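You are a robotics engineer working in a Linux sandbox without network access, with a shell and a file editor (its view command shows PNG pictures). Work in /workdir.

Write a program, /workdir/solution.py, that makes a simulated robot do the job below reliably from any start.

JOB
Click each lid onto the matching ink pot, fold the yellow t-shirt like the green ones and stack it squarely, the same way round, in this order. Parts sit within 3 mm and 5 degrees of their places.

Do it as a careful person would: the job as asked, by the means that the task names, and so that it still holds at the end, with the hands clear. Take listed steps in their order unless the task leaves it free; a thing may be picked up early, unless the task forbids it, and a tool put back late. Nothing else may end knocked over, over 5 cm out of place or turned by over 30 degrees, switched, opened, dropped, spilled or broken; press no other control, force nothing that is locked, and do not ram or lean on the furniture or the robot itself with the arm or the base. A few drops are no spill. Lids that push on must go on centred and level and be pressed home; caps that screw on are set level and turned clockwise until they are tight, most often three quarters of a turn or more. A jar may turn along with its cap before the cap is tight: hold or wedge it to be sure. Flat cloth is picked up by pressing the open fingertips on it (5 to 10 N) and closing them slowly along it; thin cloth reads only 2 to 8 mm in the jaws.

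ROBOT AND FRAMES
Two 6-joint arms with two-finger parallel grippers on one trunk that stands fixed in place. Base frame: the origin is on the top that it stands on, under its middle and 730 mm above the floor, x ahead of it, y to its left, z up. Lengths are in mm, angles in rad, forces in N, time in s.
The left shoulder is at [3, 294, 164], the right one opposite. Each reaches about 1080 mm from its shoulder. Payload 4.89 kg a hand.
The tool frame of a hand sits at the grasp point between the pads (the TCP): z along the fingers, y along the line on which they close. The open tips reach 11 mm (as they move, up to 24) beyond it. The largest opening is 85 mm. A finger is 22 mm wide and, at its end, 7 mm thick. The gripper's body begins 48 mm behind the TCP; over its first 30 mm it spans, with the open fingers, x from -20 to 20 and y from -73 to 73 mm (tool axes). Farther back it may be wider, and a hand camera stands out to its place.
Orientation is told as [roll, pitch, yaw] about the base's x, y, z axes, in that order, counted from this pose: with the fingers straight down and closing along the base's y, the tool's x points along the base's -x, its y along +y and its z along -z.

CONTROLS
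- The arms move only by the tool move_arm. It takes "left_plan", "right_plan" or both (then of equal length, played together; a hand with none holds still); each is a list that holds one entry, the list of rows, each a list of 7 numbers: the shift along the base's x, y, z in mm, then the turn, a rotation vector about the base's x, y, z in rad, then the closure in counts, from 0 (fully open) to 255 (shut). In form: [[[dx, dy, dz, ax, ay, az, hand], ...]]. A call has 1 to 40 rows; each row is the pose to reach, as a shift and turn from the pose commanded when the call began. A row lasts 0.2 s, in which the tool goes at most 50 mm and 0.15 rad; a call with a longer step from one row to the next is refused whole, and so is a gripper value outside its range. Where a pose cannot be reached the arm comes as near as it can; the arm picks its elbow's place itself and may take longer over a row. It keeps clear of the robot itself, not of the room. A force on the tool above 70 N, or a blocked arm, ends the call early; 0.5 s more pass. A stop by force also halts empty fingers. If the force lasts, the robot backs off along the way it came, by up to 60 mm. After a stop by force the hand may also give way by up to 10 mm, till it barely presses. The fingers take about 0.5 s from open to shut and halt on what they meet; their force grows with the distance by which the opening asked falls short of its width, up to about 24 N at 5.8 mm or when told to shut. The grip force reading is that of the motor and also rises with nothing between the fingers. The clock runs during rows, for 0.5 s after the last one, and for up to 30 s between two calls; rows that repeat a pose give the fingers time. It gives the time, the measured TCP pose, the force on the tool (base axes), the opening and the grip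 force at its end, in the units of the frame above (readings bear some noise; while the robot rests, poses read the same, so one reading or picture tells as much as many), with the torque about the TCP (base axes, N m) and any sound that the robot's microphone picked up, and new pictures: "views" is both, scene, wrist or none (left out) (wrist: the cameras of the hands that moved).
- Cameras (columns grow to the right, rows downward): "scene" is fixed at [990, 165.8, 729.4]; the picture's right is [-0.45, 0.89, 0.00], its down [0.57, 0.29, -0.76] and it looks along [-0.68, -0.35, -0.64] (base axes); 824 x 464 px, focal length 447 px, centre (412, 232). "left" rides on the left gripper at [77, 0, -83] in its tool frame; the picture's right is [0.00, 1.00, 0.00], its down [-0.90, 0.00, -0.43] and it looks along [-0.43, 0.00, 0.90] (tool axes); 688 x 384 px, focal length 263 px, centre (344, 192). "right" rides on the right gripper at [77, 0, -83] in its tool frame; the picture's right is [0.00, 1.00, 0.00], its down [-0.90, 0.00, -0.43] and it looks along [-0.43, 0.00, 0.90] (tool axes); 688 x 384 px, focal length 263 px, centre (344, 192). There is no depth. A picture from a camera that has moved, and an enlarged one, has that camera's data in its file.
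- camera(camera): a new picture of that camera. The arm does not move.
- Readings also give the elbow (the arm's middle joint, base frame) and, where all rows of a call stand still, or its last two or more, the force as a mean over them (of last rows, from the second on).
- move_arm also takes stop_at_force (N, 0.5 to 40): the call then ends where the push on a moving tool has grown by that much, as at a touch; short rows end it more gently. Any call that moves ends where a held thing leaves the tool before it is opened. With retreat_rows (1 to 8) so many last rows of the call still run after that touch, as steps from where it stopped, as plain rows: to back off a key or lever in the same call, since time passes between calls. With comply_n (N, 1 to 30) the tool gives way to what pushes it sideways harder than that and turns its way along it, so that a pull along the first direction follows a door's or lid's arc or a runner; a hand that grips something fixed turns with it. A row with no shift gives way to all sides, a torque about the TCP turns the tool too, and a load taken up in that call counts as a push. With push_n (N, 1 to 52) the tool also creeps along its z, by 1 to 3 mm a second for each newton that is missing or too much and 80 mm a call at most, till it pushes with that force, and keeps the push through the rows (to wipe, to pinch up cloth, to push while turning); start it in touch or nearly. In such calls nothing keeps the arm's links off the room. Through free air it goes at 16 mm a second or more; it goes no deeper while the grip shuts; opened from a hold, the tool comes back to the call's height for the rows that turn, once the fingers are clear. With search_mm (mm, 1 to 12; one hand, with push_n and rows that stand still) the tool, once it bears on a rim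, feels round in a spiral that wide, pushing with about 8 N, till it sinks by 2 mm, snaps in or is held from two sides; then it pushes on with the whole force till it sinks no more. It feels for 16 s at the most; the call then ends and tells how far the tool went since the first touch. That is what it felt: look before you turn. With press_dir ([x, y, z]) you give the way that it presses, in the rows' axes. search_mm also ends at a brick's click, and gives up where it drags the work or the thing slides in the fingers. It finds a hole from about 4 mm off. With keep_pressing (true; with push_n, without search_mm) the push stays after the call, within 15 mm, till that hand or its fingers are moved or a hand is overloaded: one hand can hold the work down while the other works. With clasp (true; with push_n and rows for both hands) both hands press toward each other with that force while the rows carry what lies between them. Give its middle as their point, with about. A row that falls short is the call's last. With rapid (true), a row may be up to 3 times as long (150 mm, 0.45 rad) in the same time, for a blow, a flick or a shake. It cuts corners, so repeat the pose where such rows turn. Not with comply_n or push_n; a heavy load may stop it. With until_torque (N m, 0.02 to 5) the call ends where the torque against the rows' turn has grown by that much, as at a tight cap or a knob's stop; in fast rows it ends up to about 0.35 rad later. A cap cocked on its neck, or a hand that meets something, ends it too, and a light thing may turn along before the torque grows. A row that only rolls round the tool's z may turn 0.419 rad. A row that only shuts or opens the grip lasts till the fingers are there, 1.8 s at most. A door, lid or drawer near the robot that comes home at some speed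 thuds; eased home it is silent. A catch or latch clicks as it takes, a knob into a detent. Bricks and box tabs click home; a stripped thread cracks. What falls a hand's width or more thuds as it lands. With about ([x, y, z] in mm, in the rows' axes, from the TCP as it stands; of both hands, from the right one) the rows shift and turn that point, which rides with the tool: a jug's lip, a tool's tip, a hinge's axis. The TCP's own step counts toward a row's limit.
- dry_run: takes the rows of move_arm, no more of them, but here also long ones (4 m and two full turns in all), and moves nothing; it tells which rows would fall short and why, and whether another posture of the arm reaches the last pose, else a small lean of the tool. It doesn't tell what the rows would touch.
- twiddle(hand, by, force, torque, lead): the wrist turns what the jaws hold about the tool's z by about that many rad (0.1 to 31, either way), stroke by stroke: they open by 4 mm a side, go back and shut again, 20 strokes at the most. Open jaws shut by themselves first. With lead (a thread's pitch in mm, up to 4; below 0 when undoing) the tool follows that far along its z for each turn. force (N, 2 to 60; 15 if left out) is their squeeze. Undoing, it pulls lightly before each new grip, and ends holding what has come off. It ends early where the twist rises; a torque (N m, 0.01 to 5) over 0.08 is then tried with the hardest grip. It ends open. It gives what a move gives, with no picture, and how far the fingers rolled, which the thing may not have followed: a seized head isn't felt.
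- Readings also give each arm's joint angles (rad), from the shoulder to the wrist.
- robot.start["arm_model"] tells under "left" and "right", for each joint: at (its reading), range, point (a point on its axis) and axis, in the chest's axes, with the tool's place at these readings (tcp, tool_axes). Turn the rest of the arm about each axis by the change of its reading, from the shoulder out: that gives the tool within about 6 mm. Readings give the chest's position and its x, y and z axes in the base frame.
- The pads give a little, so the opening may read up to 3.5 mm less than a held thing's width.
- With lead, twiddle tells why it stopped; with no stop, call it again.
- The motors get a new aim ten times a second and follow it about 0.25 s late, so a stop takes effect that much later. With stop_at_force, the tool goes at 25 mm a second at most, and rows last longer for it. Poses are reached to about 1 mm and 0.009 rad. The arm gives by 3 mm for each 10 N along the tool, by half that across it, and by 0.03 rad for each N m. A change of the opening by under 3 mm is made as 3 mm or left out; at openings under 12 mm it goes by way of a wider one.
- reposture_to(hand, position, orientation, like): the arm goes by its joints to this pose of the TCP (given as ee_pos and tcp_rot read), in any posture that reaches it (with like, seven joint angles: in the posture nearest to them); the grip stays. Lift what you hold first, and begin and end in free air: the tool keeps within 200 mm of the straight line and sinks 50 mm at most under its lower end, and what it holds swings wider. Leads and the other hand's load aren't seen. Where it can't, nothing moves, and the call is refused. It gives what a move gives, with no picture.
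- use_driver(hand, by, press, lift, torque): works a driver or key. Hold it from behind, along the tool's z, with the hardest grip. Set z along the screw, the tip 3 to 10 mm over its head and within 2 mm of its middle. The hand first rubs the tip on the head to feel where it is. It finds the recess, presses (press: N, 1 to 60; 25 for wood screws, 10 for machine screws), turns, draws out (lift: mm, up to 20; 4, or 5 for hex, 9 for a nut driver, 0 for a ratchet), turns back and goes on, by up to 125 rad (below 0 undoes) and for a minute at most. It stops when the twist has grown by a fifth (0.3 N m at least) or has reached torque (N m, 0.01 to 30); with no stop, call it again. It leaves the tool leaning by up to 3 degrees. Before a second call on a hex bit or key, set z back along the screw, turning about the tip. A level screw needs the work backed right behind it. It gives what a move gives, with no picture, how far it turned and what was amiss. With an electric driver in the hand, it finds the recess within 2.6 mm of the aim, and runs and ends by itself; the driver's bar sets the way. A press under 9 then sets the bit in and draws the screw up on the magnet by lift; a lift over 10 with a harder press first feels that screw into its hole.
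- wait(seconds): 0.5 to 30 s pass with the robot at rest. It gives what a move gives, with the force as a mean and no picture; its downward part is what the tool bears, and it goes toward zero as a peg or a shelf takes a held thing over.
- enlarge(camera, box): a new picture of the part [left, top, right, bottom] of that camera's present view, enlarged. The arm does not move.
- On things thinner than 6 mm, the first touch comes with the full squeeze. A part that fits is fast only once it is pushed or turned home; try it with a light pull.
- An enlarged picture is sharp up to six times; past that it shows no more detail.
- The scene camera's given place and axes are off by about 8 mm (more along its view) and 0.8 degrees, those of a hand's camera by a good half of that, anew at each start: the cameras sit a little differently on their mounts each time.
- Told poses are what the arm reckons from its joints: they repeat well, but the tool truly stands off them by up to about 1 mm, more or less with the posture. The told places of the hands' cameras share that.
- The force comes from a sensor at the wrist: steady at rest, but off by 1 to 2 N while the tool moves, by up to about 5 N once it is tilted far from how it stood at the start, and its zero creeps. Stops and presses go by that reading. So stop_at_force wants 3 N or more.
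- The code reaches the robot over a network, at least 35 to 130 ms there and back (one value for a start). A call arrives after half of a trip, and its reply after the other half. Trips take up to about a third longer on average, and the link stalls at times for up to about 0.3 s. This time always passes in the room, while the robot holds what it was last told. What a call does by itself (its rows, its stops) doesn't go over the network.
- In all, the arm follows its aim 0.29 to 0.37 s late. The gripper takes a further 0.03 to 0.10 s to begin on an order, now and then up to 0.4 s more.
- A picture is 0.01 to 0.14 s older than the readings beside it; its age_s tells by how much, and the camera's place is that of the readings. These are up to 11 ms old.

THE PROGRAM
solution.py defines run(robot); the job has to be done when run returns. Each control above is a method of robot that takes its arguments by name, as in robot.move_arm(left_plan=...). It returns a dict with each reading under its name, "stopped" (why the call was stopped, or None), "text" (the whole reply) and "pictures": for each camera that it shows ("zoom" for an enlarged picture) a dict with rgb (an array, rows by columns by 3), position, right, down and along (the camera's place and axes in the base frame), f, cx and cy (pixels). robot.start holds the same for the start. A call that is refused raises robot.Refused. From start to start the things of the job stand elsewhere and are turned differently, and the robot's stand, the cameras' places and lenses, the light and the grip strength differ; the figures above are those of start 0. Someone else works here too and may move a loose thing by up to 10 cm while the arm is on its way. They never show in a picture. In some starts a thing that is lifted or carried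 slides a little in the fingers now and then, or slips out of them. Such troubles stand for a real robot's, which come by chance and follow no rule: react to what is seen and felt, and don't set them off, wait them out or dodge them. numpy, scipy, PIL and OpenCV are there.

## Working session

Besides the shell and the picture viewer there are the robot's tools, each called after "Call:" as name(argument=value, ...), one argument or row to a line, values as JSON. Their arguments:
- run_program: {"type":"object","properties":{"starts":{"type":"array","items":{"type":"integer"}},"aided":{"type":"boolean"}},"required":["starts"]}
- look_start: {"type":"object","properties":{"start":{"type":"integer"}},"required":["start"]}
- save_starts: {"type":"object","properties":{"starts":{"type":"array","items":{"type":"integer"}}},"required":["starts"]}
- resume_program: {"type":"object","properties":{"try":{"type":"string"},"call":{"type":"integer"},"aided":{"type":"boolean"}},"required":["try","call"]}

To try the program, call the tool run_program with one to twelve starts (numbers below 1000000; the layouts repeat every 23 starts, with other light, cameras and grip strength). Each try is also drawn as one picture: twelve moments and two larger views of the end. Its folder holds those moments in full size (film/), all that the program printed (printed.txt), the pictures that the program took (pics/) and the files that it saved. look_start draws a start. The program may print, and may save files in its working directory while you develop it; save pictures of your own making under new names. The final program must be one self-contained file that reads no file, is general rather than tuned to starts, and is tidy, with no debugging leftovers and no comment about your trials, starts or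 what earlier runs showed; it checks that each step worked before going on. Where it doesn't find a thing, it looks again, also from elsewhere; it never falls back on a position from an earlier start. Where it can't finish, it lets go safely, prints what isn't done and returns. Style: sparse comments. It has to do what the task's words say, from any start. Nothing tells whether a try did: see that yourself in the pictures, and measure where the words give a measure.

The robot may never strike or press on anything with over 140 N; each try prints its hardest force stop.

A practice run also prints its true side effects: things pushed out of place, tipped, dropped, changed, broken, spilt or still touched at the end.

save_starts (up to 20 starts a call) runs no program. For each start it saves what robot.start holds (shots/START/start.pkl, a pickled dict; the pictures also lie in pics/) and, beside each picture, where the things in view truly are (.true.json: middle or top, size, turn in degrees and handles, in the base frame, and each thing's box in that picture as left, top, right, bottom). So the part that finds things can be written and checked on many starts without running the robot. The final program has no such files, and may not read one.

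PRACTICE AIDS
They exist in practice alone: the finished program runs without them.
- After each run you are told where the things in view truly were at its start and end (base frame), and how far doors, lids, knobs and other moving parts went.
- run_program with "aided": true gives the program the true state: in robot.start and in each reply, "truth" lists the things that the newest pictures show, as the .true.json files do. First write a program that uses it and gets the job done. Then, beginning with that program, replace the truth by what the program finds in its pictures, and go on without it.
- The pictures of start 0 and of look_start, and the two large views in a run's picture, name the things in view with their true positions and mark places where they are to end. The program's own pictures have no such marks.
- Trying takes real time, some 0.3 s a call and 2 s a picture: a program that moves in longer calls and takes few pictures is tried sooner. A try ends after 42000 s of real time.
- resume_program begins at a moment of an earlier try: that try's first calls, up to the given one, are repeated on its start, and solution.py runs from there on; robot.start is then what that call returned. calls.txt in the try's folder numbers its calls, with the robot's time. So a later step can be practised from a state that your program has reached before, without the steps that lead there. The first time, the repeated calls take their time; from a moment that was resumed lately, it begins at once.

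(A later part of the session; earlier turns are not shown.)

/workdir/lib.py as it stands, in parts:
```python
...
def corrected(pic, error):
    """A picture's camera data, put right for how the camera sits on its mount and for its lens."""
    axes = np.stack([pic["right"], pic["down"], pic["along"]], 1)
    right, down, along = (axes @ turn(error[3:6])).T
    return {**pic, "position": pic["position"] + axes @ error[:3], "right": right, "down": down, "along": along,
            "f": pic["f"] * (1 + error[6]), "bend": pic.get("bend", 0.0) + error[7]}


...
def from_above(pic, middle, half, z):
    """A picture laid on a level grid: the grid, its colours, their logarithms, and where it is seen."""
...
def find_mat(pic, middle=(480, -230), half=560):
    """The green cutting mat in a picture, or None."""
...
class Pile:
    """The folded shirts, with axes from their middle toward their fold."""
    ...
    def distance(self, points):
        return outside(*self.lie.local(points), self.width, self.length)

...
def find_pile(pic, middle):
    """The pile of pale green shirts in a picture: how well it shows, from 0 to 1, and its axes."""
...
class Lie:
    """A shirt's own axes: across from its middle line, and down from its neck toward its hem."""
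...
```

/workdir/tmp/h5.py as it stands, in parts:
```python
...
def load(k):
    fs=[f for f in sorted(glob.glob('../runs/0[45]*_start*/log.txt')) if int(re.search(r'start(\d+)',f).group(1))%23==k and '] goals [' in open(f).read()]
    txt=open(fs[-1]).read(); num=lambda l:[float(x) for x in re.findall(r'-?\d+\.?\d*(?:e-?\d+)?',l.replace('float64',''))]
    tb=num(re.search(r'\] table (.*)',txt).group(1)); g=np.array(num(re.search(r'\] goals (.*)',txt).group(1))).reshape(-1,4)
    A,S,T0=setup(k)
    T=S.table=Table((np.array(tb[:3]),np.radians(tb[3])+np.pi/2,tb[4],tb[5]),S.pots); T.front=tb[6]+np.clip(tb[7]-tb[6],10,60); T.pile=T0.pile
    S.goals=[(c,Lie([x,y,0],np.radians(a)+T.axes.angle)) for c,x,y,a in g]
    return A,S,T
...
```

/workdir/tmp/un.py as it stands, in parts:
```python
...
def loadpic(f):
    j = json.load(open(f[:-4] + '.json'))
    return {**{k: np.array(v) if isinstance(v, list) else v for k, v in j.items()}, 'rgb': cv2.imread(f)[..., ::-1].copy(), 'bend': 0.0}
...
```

View /workdir/tmp/a.png

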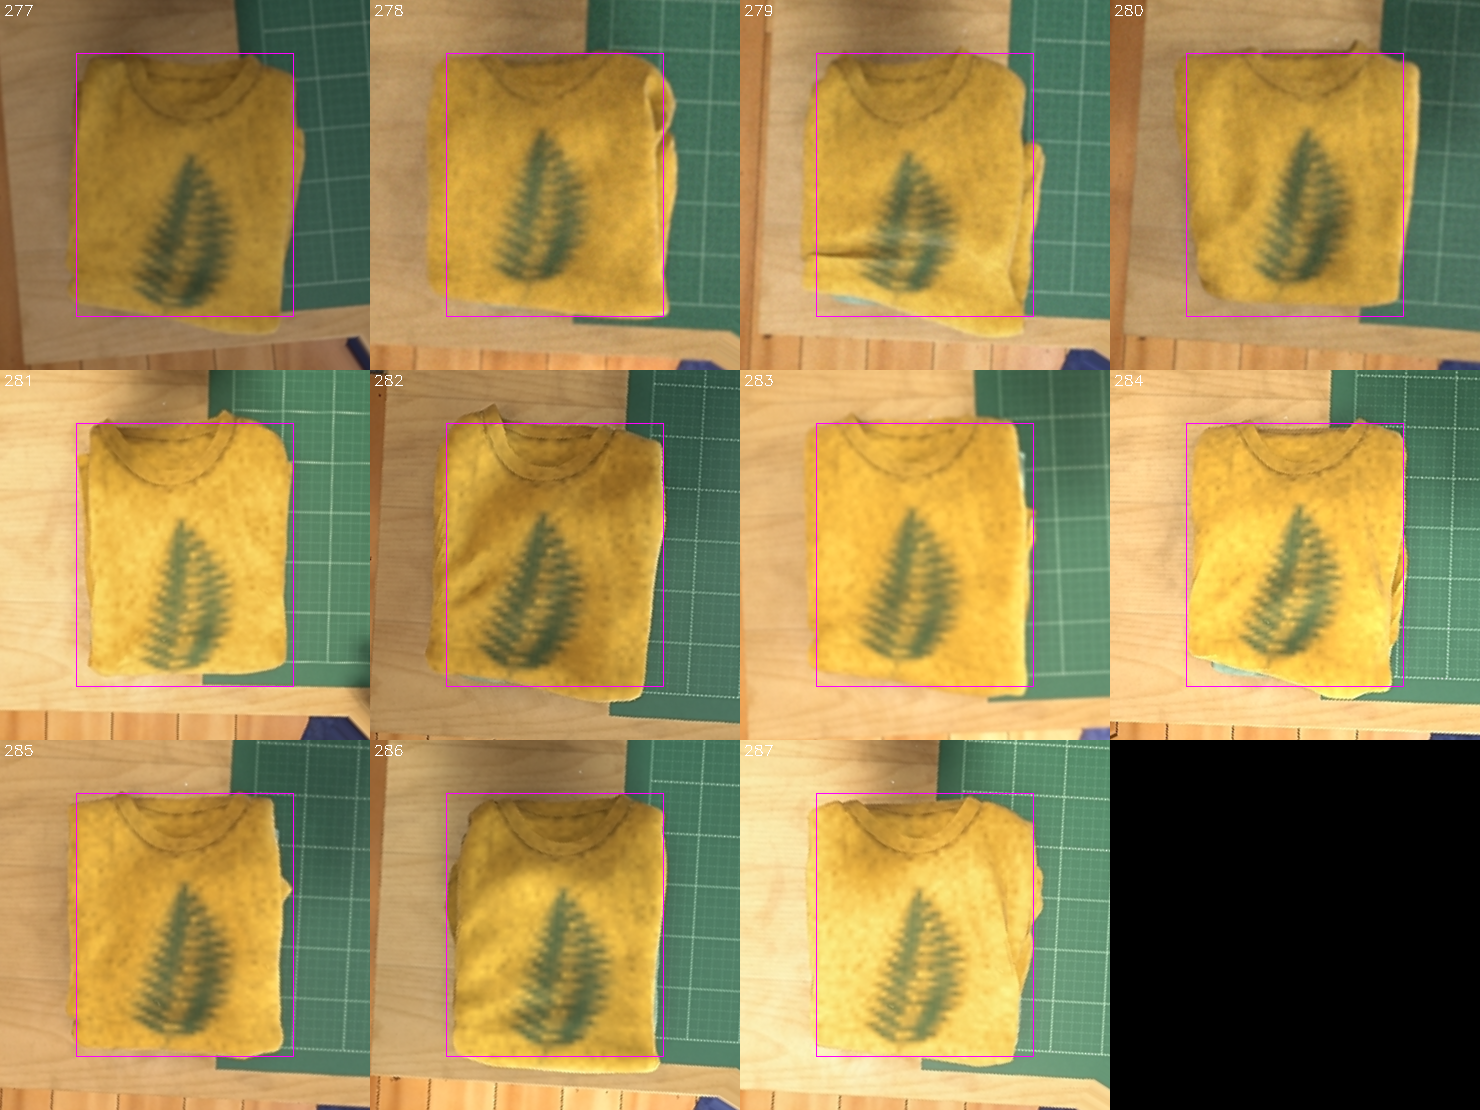

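View /workdir/runs/057_start276/film.png

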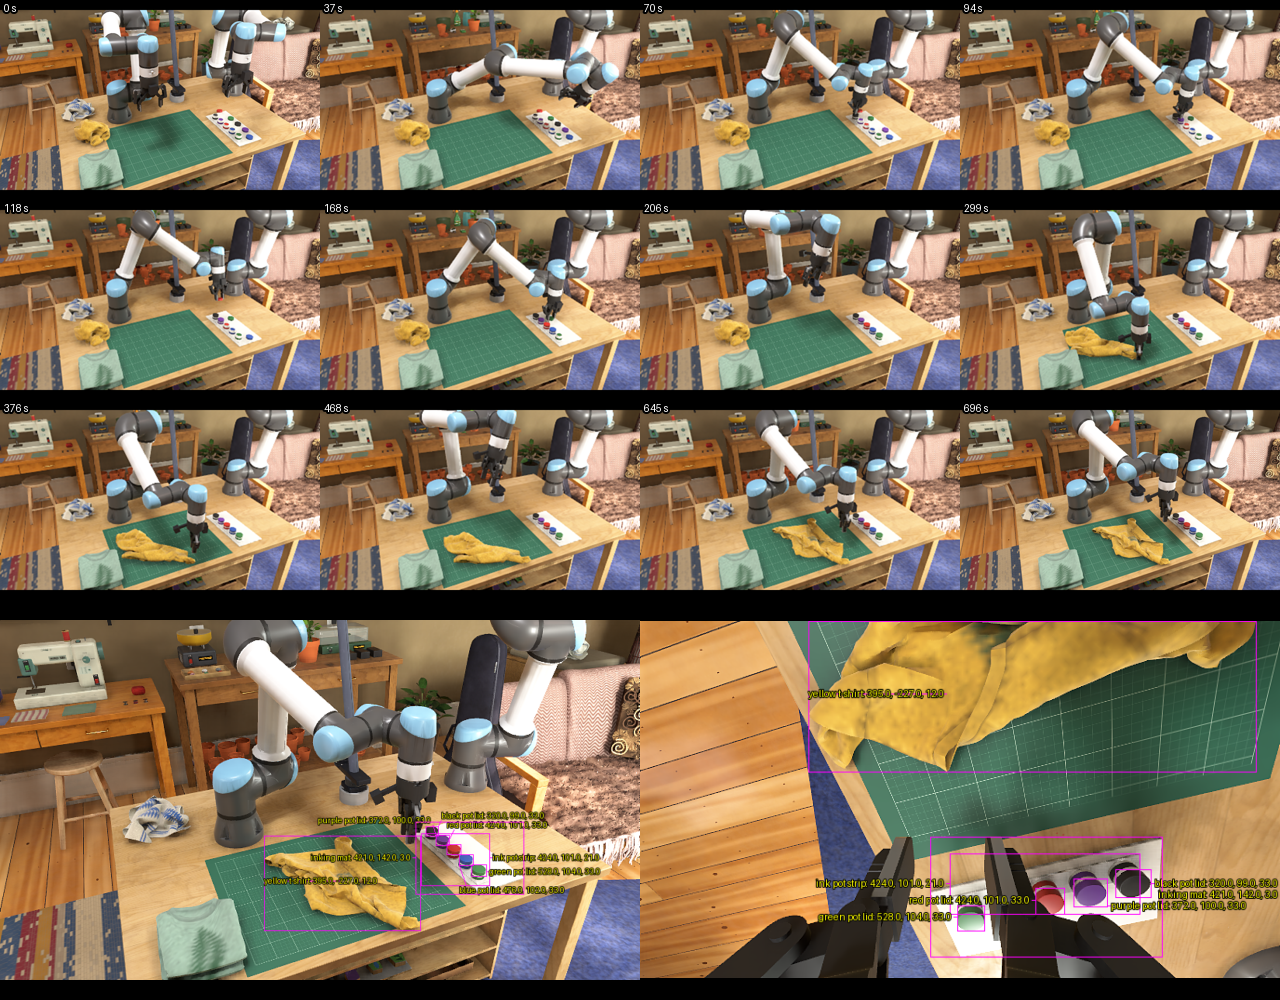

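```bash
cd /workdir; sed -n 108,175p runs/057_start276/calls.txt | cut -c1-220; cat src/a_geo.py | sed -n 95,460p
```

```text
108 177.5 s move_arm
109 178.9 s move_arm
110 180.9 s move_arm
111 182.8 s move_arm
112 184.3 s move_arm
113 184.3 s camera
114 187.9 s move_arm
115 188.0 s camera
116 191.3 s move_arm
117 191.3 s camera
118 193.7 s move_arm
119 193.7 s camera
120 195.2 s move_arm
121 195.3 s camera
122 198.4 s move_arm
123 198.4 s camera
124 201.9 s move_arm
125 201.9 s camera
126 203.5 s move_arm
127 203.5 s camera
128 206.1 s move_arm
129 206.1 s camera
130 208.5 s move_arm
131 208.5 s camera
132 209.9 s move_arm
133 210.0 s camera
134 212.4 s move_arm
135 212.4 s camera
136 214.9 s move_arm
137 214.9 s camera
138 216.4 s move_arm
139 216.4 s camera
140 222.4 s move_arm
141 222.5 s camera
142 225.7 s move_arm
143 225.8 s dry_run
144 227.1 s move_arm
145 234.4 s move_arm
146 238.1 s move_arm
147 240.2 s move_arm
148 242.4 s move_arm
149 242.5 s camera
150 248.2 s move_arm
151 248.2 s dry_run
152 249.5 s move_arm
153 252.9 s move_arm
154 255.8 s move_arm
155 257.9 s move_arm
156 260.1 s move_arm
157 260.2 s camera
158 261.6 s move_arm
159 261.6 s camera
160 270.6 s move_arm
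161 270.6 s dry_run
162 271.9 s move_arm
163 274.8 s move_arm
164 277.4 s move_arm
165 279.4 s move_arm
166 281.7 s move_arm
167 281.7 s camera
168 283.2 s move_arm
169 283.2 s camera
170 289.6 s move_arm
171 289.6 s dry_run
172 290.9 s move_arm
173 298.6 s move_arm
174 301.1 s move_arm
175 303.2 s move_arm
    return pic["position"] + d * (z - pic["position"][2]) / np.minimum(d[..., 2:], -1e-6)


def corrected(pic, error):
    """A picture's camera data, put right for how the camera sits on its mount and for its lens."""
    axes = np.stack([pic["right"], pic["down"], pic["along"]], 1)
    right, down, along = (axes @ turn(error[3:6])).T
    return {**pic, "position": pic["position"] + axes @ error[:3], "right": right, "down": down, "along": along,
            "f": pic["f"] * (1 + error[6]), "bend": pic.get("bend", 0.0) + error[7]}


# ---------------------------------------------------------------- the arms' shape

UPPER, FORE, OFFSET, WRIST, FLANGE = 425.0, 392.2, 134.0, 100.0, 242.0
BASES = {"left": np.array([60.0, 420.0, 164.0]), "right": np.array([60.0, -420.0, 164.0])}
SIDE = {"left": -1.0, "right": 1.0}
LIMITS = np.array([[-2.92, -1.6, 0.2, -1.1, 0.3, -2.98], [2.92, 1.9, 2.8, 4.7, 2.85, 2.98]])
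# base, shoulder, upper arm, elbow, forearm, three wrist links, knuckles, camera, fingers
RADII = np.array([66.0, 62, 52, 58, 42, 44, 42, 46, 34, 24, 18])
MAST = (np.array([[0, 0, 0], [0, 0, 0], [-60, 0, 75]], float), np.array([[0, 0, 1200], [0, 0, 45], [35, 0, 75]], float),
        np.array([18.0, 42, 32]))
PARKING = (-2.8, -2.1, -1.4, -0.7, 0.0, 0.7)
MAST_ROOM = np.array([15.0, 15, 30, 18, 18, 15, 15, 15, 15, 15])[:, None]


def joints(hand, p, r):
    """Joint angles for tool poses; NaN where a pose is out of reach."""
    side, z = SIDE[hand], r[..., 2]
    w = p - FLANGE * z - BASES[hand]
    with np.errstate(invalid="ignore"):
        base = wrap(np.arctan2(w[..., 1], w[..., 0]) - side * np.arcsin(OFFSET / norm(w[..., :2])))
        out = np.stack([np.cos(base), np.sin(base), 0 * base], -1)
        across = np.cross(Z, out)
        link = unit(np.cross(z, across))
        u, v = dot(w - WRIST * link, out), w[..., 2] - WRIST * link[..., 2]
        elbow = np.arccos((u * u + v * v - UPPER ** 2 - FORE ** 2) / (2 * UPPER * FORE))
        shoulder = np.arctan2(u, v) - np.arctan2(FORE * np.sin(elbow), UPPER + FORE * np.cos(elbow))
        bend = 1.8 + wrap(shoulder + elbow - np.arctan2(dot(link, out), link[..., 2]) + np.pi / 2 - 1.8)
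        swing = np.arccos(np.clip(side * dot(z, across), -1, 1))
    roll = np.arctan2(dot(link, r[..., 1]), -dot(link, r[..., 0]))
    return np.stack([side * base, shoulder, elbow, bend, swing, side * roll], -1)


def limbs(hand, q):
    """For rows of joint angles: the TCP, the tool axes and the arm as capsules (ends, ends, radii)."""
    side = SIDE[hand]
    base, shoulder, elbow, bend, swing, roll = np.atleast_2d(q).T[..., None]
    out = np.concatenate([np.cos(base), side * np.sin(base), 0 * base], -1)
    n = side * np.cross(Z, out)

    def aim(angle):
        return np.sin(angle) * out + np.cos(angle) * Z

    foot = BASES[hand] + 0 * out
    knee = foot + UPPER * aim(shoulder)
    wrist = knee + FORE * aim(shoulder + elbow)
    link = aim(shoulder + elbow - bend + np.pi / 2)
    z = np.cos(swing) * n + np.sin(swing) * side * np.cross(n, link)
    x = -np.cos(roll) * link - side * np.sin(roll) * np.cross(z, link)
    y = np.cross(z, x)
    centre = wrist + OFFSET * n + WRIST * link
    p = centre + FLANGE * z
    ends = [(foot - 150 * Z, foot + 15 * Z), (foot + 40 * n, foot + 160 * n), (foot + 138 * n, knee + 138 * n),
            (knee + 20 * n, knee + 150 * n), (knee + 7 * n, wrist + 7 * n), (wrist - 10 * n, wrist + 130 * n),
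            (wrist + OFFSET * n - 15 * link, centre), (centre - 20 * z, p - 110 * z),
            (p - 35 * y - 70 * z, p + 35 * y - 70 * z), (p - 50 * x - 100 * z, p + 80 * x - 100 * z),
            (p - 50 * z, p + 5 * z)]
    first, second = (np.stack(e, 1) for e in zip(*ends))
    return p, np.stack([x, y, z], -1), (first, second, RADII)


def part(capsules, which):
    return capsules[0][..., which, :], capsules[1][..., which, :], capsules[2][which]


def gaps(first, second):
    """Distances between the surfaces of every capsule of one set and every capsule of another."""
    a, b = (e[..., :, None, :] for e in first[:2])
    c, d = (e[..., None, :, :] for e in second[:2])
    u, v, w = b - a, d - c, a - c
    uu, vv, uv, uw, vw = dot(u, u) + 1e-6, dot(v, v) + 1e-6, dot(u, v), dot(u, w), dot(v, w)
    s = np.clip((uv * vw - vv * uw) / (uu * vv - uv ** 2 + 1e-6), 0, 1)
    t = np.clip((uv * s + vw) / vv, 0, 1)
    s = np.clip((uv * t - uw) / uu, 0, 1)
    return norm(w + s[..., None] * u - t[..., None] * v) - first[2][:, None] - second[2]


def lowest(body):
    return np.minimum(body[0], body[1])[:, 3:, 2] - RADII[3:]


def room(hand, q, other=None, floor=None):
    """Spare clearance of each row of joint angles, in mm; below zero the posture is not to be used."""
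    q = np.atleast_2d(q)
    body = limbs(hand, q)[2]
    fixed = part(limbs(OTHER[hand], np.zeros(6))[2], [0])
    spare = [300 * np.minimum(q - LIMITS[0], LIMITS[1] - q),
             gaps(part(body, slice(7, None)), part(body, slice(0, 3))) - 50,
             gaps(part(body, [8, 9]), part(body, [4])) - [[42], [15]],
             gaps(part(body, [4, 5, 6]), part(body, [0, 1])) - 42,
             gaps(part(body, slice(1, None)), MAST) - MAST_ROOM,
             gaps(part(body, slice(1, None)), fixed if other is None else limbs(OTHER[hand], other)[2]) - 24]
    spare.append(lowest(body)[:, :-1] - 8 if floor is None else lowest(body) - floor)
    spare.append(UPPER * np.sin(q[:, 1]) + FORE * np.sin(q[:, 1] + q[:, 2])
                 + WRIST * np.cos(q[:, 1] + q[:, 2] - q[:, 3]) - 60)
    return np.nan_to_num(np.min([s.reshape(len(q), -1).min(1) for s in spare], 0), nan=-999.0)


def parked(angle):
    return np.array([angle, -0.35, 1.2, 0.85, np.pi / 2, 0.0])


def between(first, second, step=45.0, spin=0.14):
    """Poses along the straight way from one pose to another, without the first."""
    (p0, r0), (p1, r1) = first, second
    w = rotvec(r1 @ r0.T)
    n = int(np.ceil(max(norm(p1 - p0) / step, norm(w) / spin, 1)))
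    f = np.arange(1, n + 1)[:, None] / n
    return p0 + f * (p1 - p0), turn(f * w) @ r0


def free_way(hand, start, goal, other):
    """Poses that lead from start to goal clear of the robot and above the things on the table, or None."""
    q0, q1 = joints(hand, *start), joints(hand, *goal)
    ends = np.array([q0, q1])
    if np.isnan(q1).any():
        return None
    if np.isnan(q0).any():
        return between(start, goal)
    floor = min(lowest(limbs(hand, ends)[2]).min() - 25, 130)
    need = min(room(hand, ends, other).min() - 3, 8)

    def clear(q):
        return np.abs(np.diff(q, axis=0)).max() < 0.2 and room(hand, q, other, floor).min() >= need

    def line(a, b):
        return np.linspace(a, b, int(np.abs(b - a).max() / 0.025) + 2)

    ways = [np.vstack([q0, joints(hand, *between(start, goal, 10.0, 0.03))]), line(q0, q1)]
    q = next((w for w in ways if clear(w)), None)
    rng = np.random.default_rng(0)
    for spread in np.linspace(0.1, 0.9, 12):
        if q is not None:
            break
        middle = (q0 + q1) / 2
        via = middle + (parked(0) - middle) * rng.random((150, 1)) * [0, 1, 1, 1, 1, 0]
        via = via + rng.normal(0, spread, (150, 6))
        via = via[room(hand, via, other, floor) > need]
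        via = via[np.argsort(norm(via - q0) + norm(via - q1))][:30]
        leave = [v for v in via if clear(line(q0, v))][:8]
        enter = [v for v in via if clear(line(v, q1))][:8]
        pairs = sorted(((a, b) for a in leave for b in enter),
                       key=lambda ab: norm(ab[0] - q0) + norm(ab[1] - ab[0]) + norm(q1 - ab[1]))
        q = next((np.vstack([line(q0, a), line(a, b), line(b, q1)]) for a, b in pairs if clear(line(a, b))), None)
    if q is None:
        return None
    p, r, _ = limbs(hand, q)
    rows = [0]
    for i in range(2, len(q)):
        if norm(p[i] - p[rows[-1]]) > 47 or norm(rotvec(r[i] @ r[rows[-1]].T)) > 0.142:
            rows.append(i - 1)
    rows = rows[1:] + [len(q) - 1]
    return p[rows], r[rows]


# ---------------------------------------------------------------- moving and looking

class Arms:
    def __init__(self, robot):
        self.robot, self.last = robot, robot.start
        self.grip = {h: counts(self.width(h)) for h in HANDS}
        self.aim = {h: self.pose(h) for h in HANDS}
        self.mount = {camera: np.zeros(8) for camera in (*HANDS, "scene")}
        self.short, self.refused, self.sounds = False, [], []

    def pos(self, hand):
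        return np.array(self.last[hand + "_ee_pos"], float)

    def rot(self, hand):
        return tool(*self.last[hand + "_tcp_rot"][::-1])

    def pose(self, hand):
        return self.pos(hand), self.rot(hand)

    def angles(self, hand):
        return np.delete(self.last[hand + "_joint angles"], 2)

    def width(self, hand):
        return self.last[hand + "_grip_width"]

    def force(self, hand):
        return np.array(self.last[hand + "_force"], float)

    def heard(self, sound):
        return any(sound in line for line in self.sounds)

    def rows(self, hand, path):
        p0, r0 = self.aim[hand]
        return [[[*map(float, p - p0), *map(float, rotvec(r @ r0.T)), float(g)] for p, r, g in path]]

    def possible(self, paths):
        """Whether the arms can follow some rows from where they stand; a posture that they can't take is noted."""
        text = self.robot.dry_run(**{hand + "_plan": self.rows(hand, path) for hand, path in paths.items()})["text"]
        short = re.findall(r"(left|right) hand would fall short: row (\d+)", text)
        short and say('dry', text[:330])  # dev
        self.refused += [(hand, np.nan_to_num(joints(hand, *paths[hand][int(row) - 1][:2]))) for hand, row in short]
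        return not short

    def follow(self, paths, **options):
        """Plays one (position, axes, grip) a row for each hand named; true if all rows were played."""
        n = max(len(path) for path in paths.values())
        for first in range(0, n, 40):
            plans = {}
            for hand, path in paths.items():
                path = (list(path) + [path[-1]] * (n - len(path)))[first:first + 40]
                plans[hand + "_plan"] = self.rows(hand, path)
                *self.aim[hand], self.grip[hand] = path[-1]
            self.last = self.robot.move_arm(**plans, **options)
            self.short = "out of reach" in self.last["text"]
            self.sounds += [line for line in self.last["text"].splitlines() if line.startswith("heard")]
            ended = self.short or bool(self.last["stopped"])
            for hand in paths:
                if f"{hand} hand out of reach" in self.last["text"]:
                    self.refused.append((hand, np.nan_to_num(joints(hand, *self.aim[hand]))))
                p, r = self.pose(hand)
                force = self.force(hand)
                if ended or "push_n" in options or norm(p - self.aim[hand][0]) > 4 + 0.5 * norm(force):
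                    self.aim[hand] = (p - 0.2 * force - 0.15 * (force @ r[:, 2]) * r[:, 2], r)
            if ended:
                return False
        return True

    def route(self, goals, step=45.0, spin=0.14):
        """Rows for straight moves in step; goals maps a hand to a list of (position, axes, grip), None keeping one."""
        paths = {h: [] for h in goals}
        now = {h: (*self.aim[h], self.grip[h]) for h in goals}
        for k in range(max(len(way) for way in goals.values())):
            legs = {}
            for h, way in goals.items():
                goal = (*way[min(k, len(way) - 1)], None, None)
                legs[h] = [now[h][i] if goal[i] is None else goal[i] for i in range(3)]
            n = max(len(between(now[h][:2], legs[h][:2], step, spin)[0]) for h in goals)
            for h, (p, r, g) in legs.items():
                p0, r0, _ = now[h]
                w = rotvec(r @ r0.T)
                paths[h] += [(p0 + (p - p0) * i / n, turn(w * i / n) @ r0, g) for i in range(1, n + 1)]
                now[h] = (p, r, g)
        return paths

    def go(self, hand, *way, step=45.0, **options):
        return self.follow(self.route({hand: way}, step), **options)

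    def travel(self, hand, p, r, grip=None):
        """Goes through free air, parking the other arm where it is in the way."""
        other = OTHER[hand]
        for _ in range(3):
            way = None
            if room(hand, joints(hand, p, r), self.angles(other))[0] > -8:
                way = free_way(hand, self.aim[hand], (p, r), self.angles(other))
            if way is None:
                self.make_way(hand, joints(hand, p, r)[None])
                way = free_way(hand, self.aim[hand], (p, r), self.angles(other))
            if way is None:
                return False
            if self.follow({hand: [(*pose, self.grip[hand] if grip is None else grip) for pose in zip(*way)]}):
                return True
            if not self.short:
                return False
            self.go(hand, (self.pos(hand) + 50 * Z,))
        return False

    def travel_both(self, goals):
        """Brings the hands to their (position, axes, grip), at once where their ways stay apart."""
        if len(goals) == 2:
            ways = {h: free_way(h, self.aim[h], goal[:2], None) for h, goal in goals.items()}
            if all(way is not None for way in ways.values()):
                n = max(len(way[0]) for way in ways.values())
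                q = {h: joints(h, *way)[np.minimum(np.arange(n), len(way[0]) - 1)] for h, way in ways.items()}
                apart = gaps(limbs("left", q["left"])[2], limbs("right", q["right"])[2]).min((1, 2))
                if apart.min() > min(60, apart[0] - 5, apart[-1] - 5) and self.follow(
                        {h: [(*pose, self.grip[h] if goals[h][2] is None else goals[h][2]) for pose in zip(*way)]
                         for h, way in ways.items()}):
                    return True
        order = sorted(goals, key=lambda h: -room(h, joints(h, *goals[h][:2]), self.angles(OTHER[h]))[0])
        for hand in order * 2:
            (p, r, grip), (p0, r0) = goals[hand], self.aim[hand]
            there = norm(p0 - p) <= 3 and norm(rotvec(r0 @ r.T)) <= 0.03 and grip in (None, self.grip[hand])
            if not (there or self.travel(hand, p, r, grip)):
                return False
        return True

    def make_way(self, hand, q):
        """Parks the other arm where it leaves most room for these postures."""
        other = OTHER[hand]
        now = self.angles(other)

        def merit(angle):
            return min(room(hand, q, parked(angle)).min(), 40) - 3 * abs(angle - now[0])

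        for angle in sorted(PARKING, key=merit, reverse=True)[:3]:
            p, r, _ = limbs(other, parked(angle))
            way = free_way(other, self.aim[other], (p[0], r[0]), self.angles(hand))
            if way is not None:
                return self.follow({other: [(*pose, self.grip[other]) for pose in zip(*way)]})
        return False

    def rate(self, hand, p, r, targets=None):
        """Costs of choices, each a row of poses, with the other arm where it stands or parked.

        With targets, the hand's camera has to see the first of them from the first pose, and should see the rest."""
        q = joints(hand, p, np.broadcast_to(r, p.shape + (3,)))
        costs = np.full((1 + len(PARKING), len(q)), np.inf)
        fit = room(hand, q.reshape(-1, 6)).reshape(len(q), -1).min(1) > -6
        if not fit.any():
            return costs[0], costs[0]
        q = q[fit]
        if targets is not None:
            tcp, axes, body = limbs(hand, q[:, 0])
            ends = np.atleast_2d(targets) + 40 * Z
            sight = (*np.broadcast_arrays((tcp + axes @ CAM_AT)[:, None], ends), np.full(len(ends), 25.0))
            own = np.minimum(gaps(sight, part(body, slice(0, 6))).min(2), gaps(sight, MAST).min(2))
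        for k, other in enumerate([self.angles(OTHER[hand])] + [parked(a) for a in PARKING]):
            spare = room(hand, q.reshape(-1, 6), other).reshape(len(q), -1).min(1)
            cost = 0.4 * (k > 0)
            if targets is not None:
                clear = np.minimum(own, gaps(sight, limbs(OTHER[hand], other)[2]).min(2))
                spare = np.minimum(spare, clear[:, 0])
                cost = cost + 12 * np.clip(-clear / 25, 0, 1).mean(1)
            costs[k, fit] = np.where(spare > -6, (np.maximum(20 - spare, 0) / 12) ** 2, np.inf) + cost
        costs[:, fit] += 0.06 * np.abs(q[:, 0] - self.angles(hand)).sum(1)
        for angles in (angles for which, angles in self.refused if which == hand):
            costs[:, fit] += 5 * np.exp(-(norm(q - angles).min(1) / 0.25) ** 2)
        return costs.min(0), costs.argmin(0)

    def enter(self, hand, p, r, parking, grip=None):
        """Goes to a pose that rate() has approved, the other arm parked as it asked."""
        goals = {hand: (p, r, grip)}
        if parking:
            spot, axes, _ = limbs(OTHER[hand], parked(PARKING[parking - 1]))
            goals = {OTHER[hand]: (spot[0], axes[0], None), **goals}
        return self.travel_both(goals)

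    def view(self, target, distance, hands=HANDS, slant=0.0, side=0.0, spin=None, radius=0.0):
        """Aims a hand's camera at a target, if it can from straight above or at a slant; gives the hand or None.

        With a radius, so much around the target is kept clear of the arms and of the opened fingers."""
        tips = [tip_to(Z * np.cos(slant) + level(side) * np.sin(slant))]
        tips += [tip_to(Z * np.cos(a) + level(b) * np.sin(a))
                 for a in (0.25, 0.5, 0.75) for b in np.arange(8) * np.pi / 4]
        yaws = np.arange(12) * np.pi / 6
        r = np.array([tip @ tool(yaw, CAM_TILT - 0.15 * (radius > 0)) for tip in tips for yaw in yaws])
        back = np.repeat([tip[:, 2] for tip in tips], len(yaws), 0)
        p = target + distance * back - r @ CAM_AT
        wish = 4 * norm(back - back[0]) + (0 if spin is None else 0.7 * np.tile(np.abs(wrap(yaws - spin)), len(tips)))
        targets = [target] + [target + radius * level(a) for a in yaws if radius]
        choices = []
        for rank, hand in enumerate(hands):
            cost, parking = self.rate(hand, p[:, None], r[:, None], targets)
            cost = cost + wish + 0.5 * rank
            choices += [(cost[i], hand, i, parking[i]) for i in np.argsort(cost)[:3] if np.isfinite(cost[i])]
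        for _, hand, i, parking in sorted(choices):
            if self.enter(hand, p[i], r[i], parking, 0.0 if radius else None):
                return hand
        return None

    def picture(self, camera, box=None):
```

```bash
cd /workdir/tmp; cat > v7.py <<'E'
from un import *
np.set_printoptions(precision=2,suppress=True)
ims=[]
for n in (140,142,144,147,149,151,153,156,158,160,162,164):
    pic=loadpic('../runs/057_start276/pics/%d_right.png'%n)
    c=pic['position']*[1,1,0]
    fit,lie=find_pile(pic,c)
    print(n,pic['position'],round(fit,2),lie.neck,round(np.degrees(lie.angle)))
    ims.append(cv2.resize(pic['rgb'][...,::-1],None,fx=.7,fy=.7))
cv2.imwrite('a.png',np.vstack([np.hstack(ims[i:i+3]) for i in range(0,12,3)]))
E
python v7.py
```

```text
140 [ 384.8 -227.5  557.3] 0.52 [ 492.8 -435.5    0. ] 90
142 [ 463.3 -620.5  467. ] 0.43 [ 484.26 -435.34    0.  ] 177
144 [ 488.9 -438.4  497.3] 0.53 [ 494.9 -435.5    0. ] 88
147 [ 495.7 -430.1  537.4] 0.54 [ 494.7  -436.16    0.  ] 88
149 [ 174.1 -618.2  467.4] 0.44 [ 256.09 -478.93    0.  ] 19
151 [ 455.6 -433.6  497.3] 0.52 [ 498.6 -438.6    0. ] 90
153 [ 494.1 -428.9  536.8] 0.52 [ 502.1 -439.9    0. ] 90
156 [ 373.1 -265.6  467.4] 0.46 [ 497.48 -414.78    0.  ] 629
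158 [ 270.1 -104.6  497.8] 0.43 [487.17 -86.9    0.  ] 181
160 [259.6 -88.5 537.8] 0.45 [ 494.5  -104.63    0.  ] 91
162 [372.7  85.1 467.6] 0.55 [493.7 -75.9   0. ] 180
164 [480.2 -71.8 497.6] 0.5 [ 504.2 -108.8    0. ] 90
```

View /workdir/tmp/a.png

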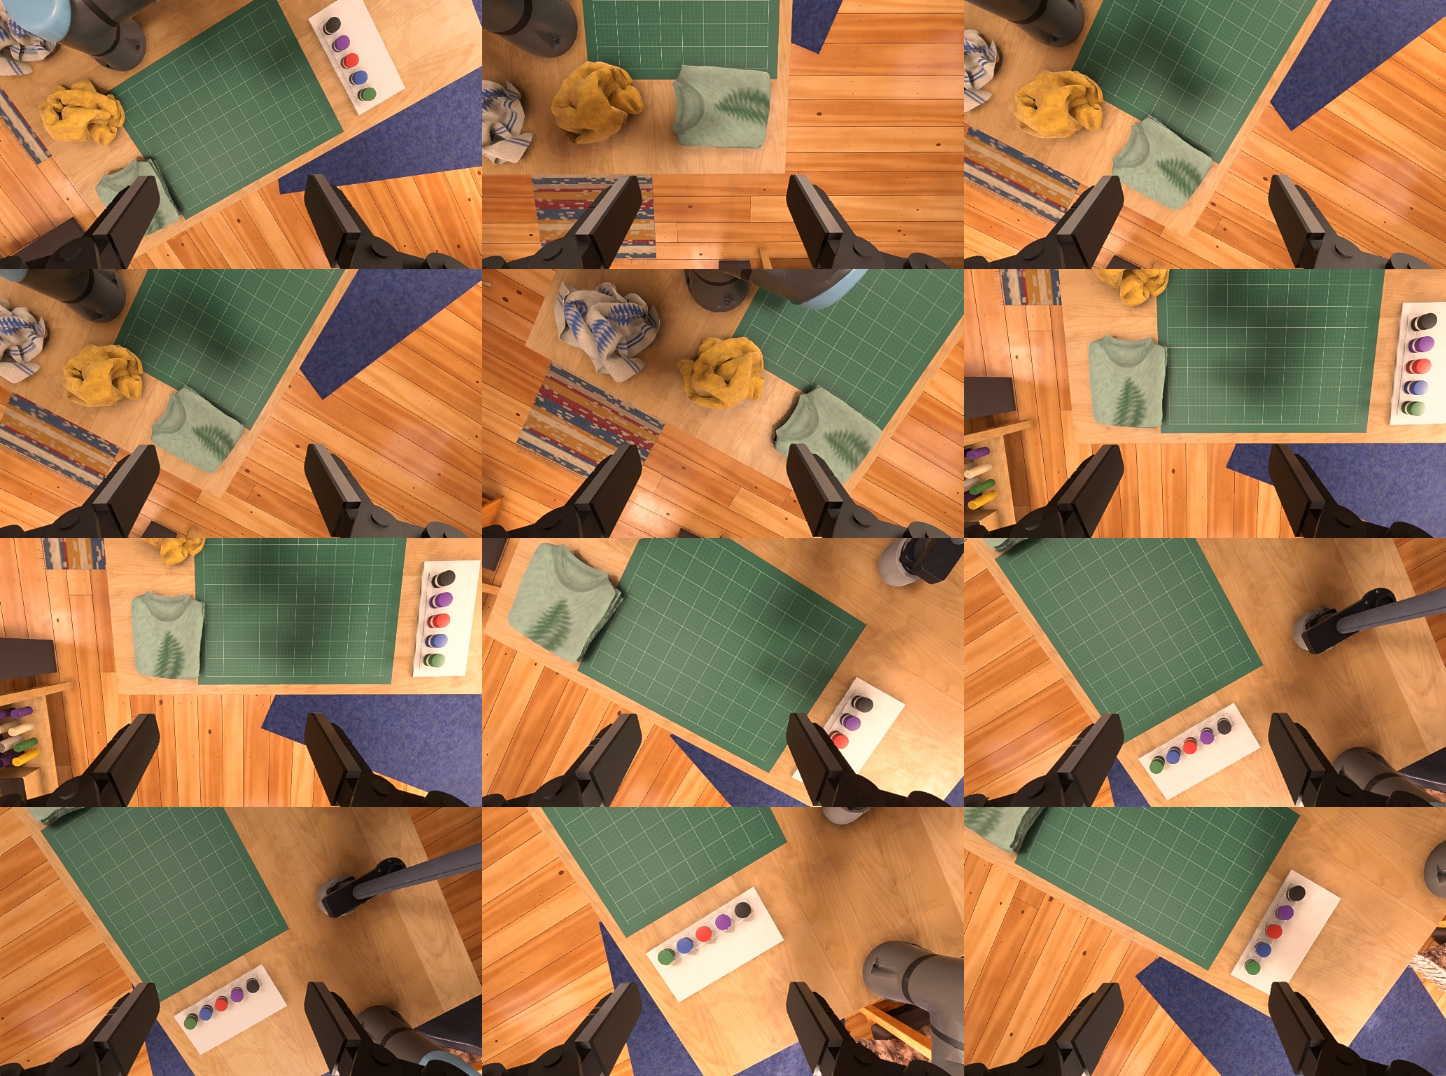

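```bash
cd /workdir/tmp; grep -n "def devpile" -A8 ../src/*.py | head -20; ls ../runs/056_start253/*.pkl | head -40 | xargs -n1 basename | tr '\n' ' '; ls ../shots | tr '\n' ' '; ls ../runs/*/p_*.pkl 2>/dev/null | wc -l;  ls ../runs/*/*pile*.pkl 2>/dev/null | wc -l; cat ../src/b_ink.py
```

```text
../src/x4.py:18:def devpile(self):
../src/x4.py-19-    mat = rectangle(find_mat(self.arms.picture('scene')).outline)
../src/x4.py-20-    p = Pile(); p.lie = Lie(mat[0], 0); p.width, p.length, p.top = 189, 229, 42
../src/x4.py-21-    guess = Table(mat, p, []).axes.spot(-350, 95)
../src/x4.py-22-    pic = self.picture(guess, 450, 170, ('right',))
../src/x4.py-23-    t = max(truth(self.arms.robot.last_camera, 'folded green'), key=lambda x: x['centre'][2])
../src/x4.py-24-    keep('pile', pic, t)
../src/x4.py-25-    p.lie = Lie(t['centre'], np.radians(t['yaw'] - 90))
../src/x4.py-26-    return p
--
../src/xdev.py:14:def devpile(self, fit, lie, pic):
../src/xdev.py-15-    t = truth(self.arms.robot.last_camera, 'folded green')
../src/xdev.py-16-    N[0] += 1
../src/xdev.py-17-    keep('p_%02d' % N[0], pic, t)
../src/xdev.py-18-    say('pile', round(fit, 2), lie.neck[:2], round(np.degrees(wrap(lie.angle)), 1), [(x['centre'][:2], x['yaw'] - 90) for x in t])
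../src/xdev.py-19-def devtruth(self, tag):
../src/xdev.py-20-    r = self.arms.robot.camera(camera='scene')
../src/xdev.py-21-    g, y = truth(r, 'folded green'), truth(r, 'yellow')
../src/xdev.py-22-    if g and y:
p_01.pkl p_22.pkl p_23.pkl v_02spread.pkl v_03spread.pkl v_05T.pkl v_06T.pkl v_07spread.pkl v_08spread.pkl v_09spread.pkl v_10spread.pkl v_12spread.pkl v_13spread.pkl v_14spread.pkl v_15spread.pkl v_16spread.pkl v_17spread.pkl v_18side.pkl v_19side.pkl v_21half.pkl v_25end.pkl v_26home.pkl v_27home.pkl v_28home.pkl 0 1 10 11 12 13 14 15 16 17 18 19 2 20 21 22 23 24 25 3 4 46 47 5 6 7 8 9 308
12


# ---------------------------------------------------------------- seeing lids and pots

HUES = {"red": (3, 13), "green": (121, 24), "blue": (225, 22), "purple": (277, 26), "black": None}
# a lid is told by its top face, a pot by the inner edge of its rim
RADIUS, HEIGHT = {"lid": 18.0, "pot": 13.8}, {"lid": 15.5, "pot": 35.0}
PITCH = 52.0
LID_EDGES = np.array([[17.95, 0.3], [18.0, 10.3]])
RING = np.array([level(a) for a in np.arange(60) * np.pi / 30])


def hsv(rgb):
    return np.moveaxis(cv2.cvtColor(rgb.astype(np.float32) / 255, cv2.COLOR_RGB2HSV), -1, 0)


def tint(rgb, colour):
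    """How strongly each pixel has an ink's colour."""
    hue, saturation, value = hsv(rgb)
    if colour == "black":
        dark = np.log((np.percentile(value, 92) + 0.03) / (value + 0.03))
        return np.clip(0.55 * dark, 0, 1) * np.clip((0.62 - saturation) / 0.3, 0.2, 1)
    middle, width = HUES[colour]
    return saturation * np.exp(-(wrap(hue - middle, 360) / width) ** 2)


def sample(image, pixels):
    pixels = pixels.astype(np.float32) - 0.5
    return cv2.remap(image, pixels[..., 0], pixels[..., 1], cv2.INTER_LINEAR, borderMode=cv2.BORDER_REPLICATE)


def inside(pic, pixels, border=0):
    return ((pixels > border) & (pixels < np.array(pic["rgb"].shape[1::-1]) - border)).all(-1)


def plan_grid(middle, half, step, z):
    x, y = (np.arange(middle[i] - half[i], middle[i] + half[i], step) for i in (0, 1))
    return np.stack([*np.meshgrid(x, y, indexing="ij"), np.full((len(x), len(y)), float(z))], -1)


def circle(pic, radius, centre, normal):
    return project(pic, centre + np.asarray(radius)[..., None, None] * (RING @ tip_to(normal).T))


def fit_round(pic, kind, colour, centre, normal, trust):
    """Fits a lid's top or a pot's rim to edges in a picture; gives its centre, its normal and the share of edge found.

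    trust weighs the first guess of its tilt."""
    image = tint(pic["rgb"], colour) if kind == "lid" else -0.4 * np.log(pic["rgb"].min(-1).astype(np.float32) + 25)
    frame, radius, column = tip_to(normal), RADIUS[kind], np.arange(len(RING))
    x = np.zeros(5)

    def pose(x):
        return centre + x[:3], frame @ unit([x[3], x[4], 1.0])

    def trace(width):
        grow, step = np.linspace(-width, width, 41, retstep=True)
        pixels = circle(pic, radius + grow, *pose(x))
        span = (pixels[-1] - pixels[0]) / (2 * width)
        blur = max(0.3, 0.7 / norm(span).mean()) / step
        drop = -2.5 * blur * ndimage.gaussian_filter1d(sample(image, pixels), blur, axis=0, order=1, mode="nearest")
        if (kind, colour) == ("lid", "black"):
            drop = np.maximum(drop, -0.6 * drop)
        best = np.clip((drop * np.exp(-(grow[:, None] / (1.3 * width)) ** 2)).argmax(0), 1, 39)
        before, peak, after = (drop[best + k, column] for k in (-1, 0, 1))
        shift = np.clip((before - after) / np.minimum(2 * (before + after - 2 * peak), -1e-6), -0.5, 0.5)
        edge = pixels[best, column] + step * shift[:, None] * span
        return edge, span, np.clip(peak / 0.08, 0, 1) * inside(pic, edge, 2)

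    def misfit(x):
        return dot(circle(pic, radius, *pose(x)) - edges, spans) / dot(spans, spans)

    def cost(x):
        soft = 0.12 * width + 0.15 / norm(spans)
        off = misfit(x)
        robust = weights * np.sign(off) * soft * np.sqrt(np.log1p((off / soft) ** 2))
        return np.r_[robust, x * [0.01, 0.01, 0.3, trust, trust]]

    for width in (7.0, 3.5, 1.6):
        edges, spans, weights = trace(width)
        x = least_squares(cost, x, x_scale=[1, 1, 1, 0.05, 0.05], max_nfev=25).x
    found = (np.abs(misfit(x)) < 0.3 + 0.35 / norm(spans)) & (weights > 0.5)
    return (*pose(x), found.mean())


def edge_field(pic, scale):
    """The direction and strength of colour edges, as a tensor image; scale is in pixels to the mm."""
    image = cv2.GaussianBlur(np.log(pic["rgb"].astype(np.float32) + 14), None, max(0.7, 0.17 * scale))
    gy, gx = np.gradient(image, axis=(0, 1))
    field = np.stack([dot(gx, gx) - dot(gy, gy), 2 * dot(gx, gy)], -1) * scale ** 2
    return field / (np.sqrt(norm(field)) + 0.16)[..., None] / np.sqrt(norm(field) + 1e-9)[..., None]


def fit_lid(pic, top, frame, spread, trust=0.0):
    """Finds a lid by the edges of its top and its wall; gives the top's centre, its normal and how well it fits.

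    The search spreads over three shifts and two tilts along the axes of frame, whose third is the lid's normal."""
    scale = pic["f"] / ((top - pic["position"]) @ pic["along"])
    field = edge_field(pic, scale)
    ring = RING[::2] + RING[1::2]

    def poses(x):
        up = unit(np.c_[x[:, 3:], np.ones(len(x))]) @ frame.T
        return top + x[:, :3] @ frame.T, up

    def merit(x, image):
        centre, up = (a[:, None, None] for a in poses(x))
        first = unit(np.cross(frame[:, 1], up))
        out = unit(ring[:, :1] * first + ring[:, 1:2] * np.cross(up, first))
        points = centre + LID_EDGES[:, :1, None] * out - LID_EDGES[:, 1:, None] * up
        pixels = project(pic, points)
        seen = inside(pic, pixels, 2)
        seen[:, 1] &= dot(out, unit(pic["position"] - points))[:, 1] > 0.1
        u, v = np.moveaxis(unit(np.roll(pixels, 1, 2) - np.roll(pixels, -1, 2)), -1, 0)
        edges = sample(image, pixels.reshape(len(x), -1, 2)).reshape(pixels.shape)
        agree = np.maximum(edges[..., 0] * (v * v - u * u) - edges[..., 1] * 2 * u * v, 0)
        return (agree * seen).sum((1, 2)) / (seen.sum((1, 2)) + 6) - trust * dot(x / spread, x / spread)

    rng = np.random.default_rng(0)
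    x = rng.uniform(-1, 1, (5000, 5)) * spread * np.where(rng.random((5000, 1)) < 0.3, [1, 1, 1, 0, 0], 1)
    for k, (blur, keep) in enumerate(((0.9, 60), (0.7, 40), (0.5, 30), (0.4, 20), (0.3, 10), (0.3, 10), (0.3, 10))):
        image = cv2.GaussianBlur(field, None, max(blur * scale, 0.5))
        best = x[np.argsort(-merit(x, image))[:keep]]
        step = np.minimum(spread, [1, 1, 2, 0.07, 0.07]) * 0.68 ** k
        scatter = rng.normal(0, 1, (600, 5)) * step * rng.random((600, 1))
        x = np.vstack([best, np.repeat(best, 600 // keep, 0) + scatter])
    x = best.mean(0, keepdims=True) if norm((best - best[0])[:, :3]).max() < 1.5 else best[:1]
    centre, up = poses(x)
    return centre[0], up[0], float(merit(x, image)[0] + trust * dot(x / spread, x / spread)[0])


def hollowness(pic, top, normal):
    """How much brighter a lid's rim is than what lies just inside it, as on a lid that is upside down."""
    light = np.log(sample(pic["rgb"], circle(pic, [16.9, 14.3], top, normal)).max(-1) + 10.0)
    return np.percentile(light[0] - light[1], 70)


def disc_filter(inner, outer):
    r = np.hypot(*np.mgrid[-outer:outer + 1, -outer:outer + 1])
    mask = ((r >= inner) & (r <= outer)).astype(np.float32)
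    return mask / mask.sum()


def find_rounds(pic, middle, half, colours=HUES):
    """The lids and pots that a picture shows around a point, as (kind, colour, centre, normal, quality)."""
    grid = plan_grid(middle, half, 2.0, 24)
    pixels = project(pic, grid)
    valid = inside(pic, pixels, 3)
    found = []
    for colour in colours:
        image = sample(tint(pic["rgb"], colour), pixels)
        core, ring = (cv2.filter2D(image, -1, disc_filter(*r)) for r in ((0, 5), (11, 13)))
        spread = np.sqrt(np.maximum(cv2.filter2D(image ** 2, -1, disc_filter(0, 5)) - core ** 2, 0))
        score = (core - 1.3 * ring - spread) * valid
        peaks = np.argwhere((score == ndimage.maximum_filter(score, 15)) & (score > 0.07))
        for i, j in sorted(peaks, key=lambda ij: -score[tuple(ij)])[:4]:
            fits = [(*fit_round(pic, kind, colour, on_plane(pic, pixels[i, j], z), Z, 5.0), kind)
                    for kind, z in HEIGHT.items()]
            fits = [f for f in fits if abs(f[0][2] - HEIGHT[f[3]]) < 16 and f[2] > 0.6]
            if fits:
                centre, normal, quality, kind = max(fits, key=lambda f: f[2])
                found.append((kind, colour, on_plane(pic, project(pic, centre), HEIGHT[kind]), normal, quality))
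    return found


def find_strip(rounds):
    """The row of five pots among round things: its middle, its direction, and the things in its five places."""
    best, most = None, 0
    for a in rounds:
        for b in rounds:
            span = norm((b[2] - a[2])[:2])
            if a[0] != "pot" or not 1.5 < span / PITCH < 4.5 or abs(span / round(span / PITCH) - PITCH) > 3.5:
                continue
            step = at(b[2] - a[2], 0) / round(span / PITCH)
            for shift in range(5 - round(span / PITCH)):
                row = [max((f for f in rounds if norm((f[2] - a[2] - (k - shift) * step)[:2]) < 8),
                           key=lambda f: f[4], default=None) for k in range(5)]
                filled = [f for f in row if f]
                merit = sum(f[4] * (1 if f[0] == "pot" else 0.5) for f in filled)
                if len({f[1] for f in filled}) == len(filled) >= 3 and merit > most:
                    best, most = (a[2] + (2 - shift) * step, unit(step), row), merit
    return best


def calibrate(sightings, order):
    """The error of a hand's camera, and true places, from (key, picture, rough place) in several views."""
    keys = sorted({key for key, _, _ in sightings})
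    first = np.array([next(p for key, _, p in sightings if key == k) for k in keys])
    pixels = [project(pic, p) for _, pic, p in sightings]
    pots = [(order.index(colour), i) for i, (kind, colour) in enumerate(keys) if kind == "pot"]

    def cost(x):
        places = first + x[8:].reshape(-1, 3)
        off = [(project(corrected(pic, x[:8]), places[keys.index(key)]) - seen) * 263 / pic["f"]
               for (key, pic, _), seen in zip(sightings, pixels)]
        spacing = [norm(places[i] - places[j]) - PITCH * (b - a) for a, i in pots for b, j in pots if a < b]
        prior = np.r_[x[:8] / [5, 5, 5, 0.01, 0.01, 0.01, 0.02, 0.04], x[8:] / 15]
        return np.r_[np.ravel(off) / 0.25, np.array(spacing) / 0.5, prior]

    x = least_squares(cost, np.zeros(8 + first.size), loss="soft_l1", x_scale="jac", max_nfev=30).x
    return x[:8], dict(zip(keys, first + x[8:].reshape(-1, 3)))
```

```bash
cd /workdir/tmp; cat > v8.py <<'E'
from c4 import *
from un import loadpic
def cases():
    for f in sorted(glob.glob('../runs/*/p_*.pkl')):
        pic,T=pickle.load(open(f,'rb'))
        if not T: continue
        pic=corrected({a:(np.array(b) if isinstance(b,list) else b) for a,b in pic.items()},np.zeros(8))
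        t=max(T,key=lambda x:x['centre'][2])
        yield f[8:],pic,Lie(t['centre'],np.radians(t['yaw']-90))
    for n in (142,144,151,153):
        yield '057_start276/p_%d'%n,loadpic('../runs/057_start276/pics/%d_right.png'%n),Lie((463,-613),np.radians(-3))
if __name__=='__main__':
    o=[];done=set()
    for name,pic,lie in cases():
        key=name.split('/')[0].split('start')[1]
        if key in done: continue
        grid,rgb,(r,g,b),seen=from_above(pic,lie.neck,400,42)
        on=(Pile(lie).distance(grid)<-20)&seen
        mat=find_mat(pic,lie.neck)
        if not mat or not on.any(): continue
        done.add(key)
        R,G,B=np.log(mat.rgb[mat.depths>10]+8.).T
        o.append((np.median((g-r)[on]),np.median((r-b)[on]),np.median(G-R),np.median(R-B),np.median(g[on])-np.median(G),int(key)))
    o=np.array(sorted(o)); print(len(o)); print(o[:8]); print(o[-6:]); print(o.mean(0),o.std(0))
    for k in (0,1):
        A=np.c_[o[:,2+k],np.ones(len(o))]; c=np.linalg.lstsq(A,o[:,k],rcond=None)[0]; e=o[:,k]-A@c; print(c,e.std(),e.min(),e.max(),(o[:,k]-o[:,2+k]).std())
    print(np.corrcoef(o[:,0],o[:,1])[0,1], o[:,1].min(), o[:,1].max())
E
python v8.py
```

```text
105
[[ -0.01   0.21   0.24   0.05   0.48 276.  ]
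 [  0.09   0.09   0.38  -0.13   0.03  96.  ]
 [  0.09   0.11   0.41  -0.12   0.48 200.  ]
 [  0.1    0.13   0.4   -0.1    0.04 119.  ]
 [  0.1    0.06   0.31  -0.11  -0.24 196.  ]
 [  0.1    0.04   0.34  -0.13   0.19  25.  ]
 [  0.1    0.1    0.4   -0.14   0.08 186.  ]
 [  0.11   0.1    0.34  -0.1   -0.01 165.  ]]
[[  0.22  -0.14   0.48  -0.31   0.38 257.  ]
 [  0.22  -0.1    0.43  -0.29   0.02 216.  ]
 [  0.22  -0.1    0.48  -0.3    0.43 131.  ]
 [  0.23  -0.12   0.52  -0.35  -0.01 253.  ]
 [  0.24  -0.14   0.54  -0.39   0.04 219.  ]
 [  0.24  -0.17   0.59  -0.46   0.41 194.  ]]
[  0.15  -0.01   0.41  -0.21   0.18 183.01] [ 0.03  0.06  0.06  0.07  0.19 53.61]
[0.35 0.01] 0.02766959183428132 -0.09935362810196118 0.07218723022431267 0.04825562127806249
[0.78 0.16] 0.026742155868793603 -0.07334502660468652 0.05083236704012871 0.031312640334801134
-0.9099800813905319 -0.16608905792236328 0.20812225341796875
```

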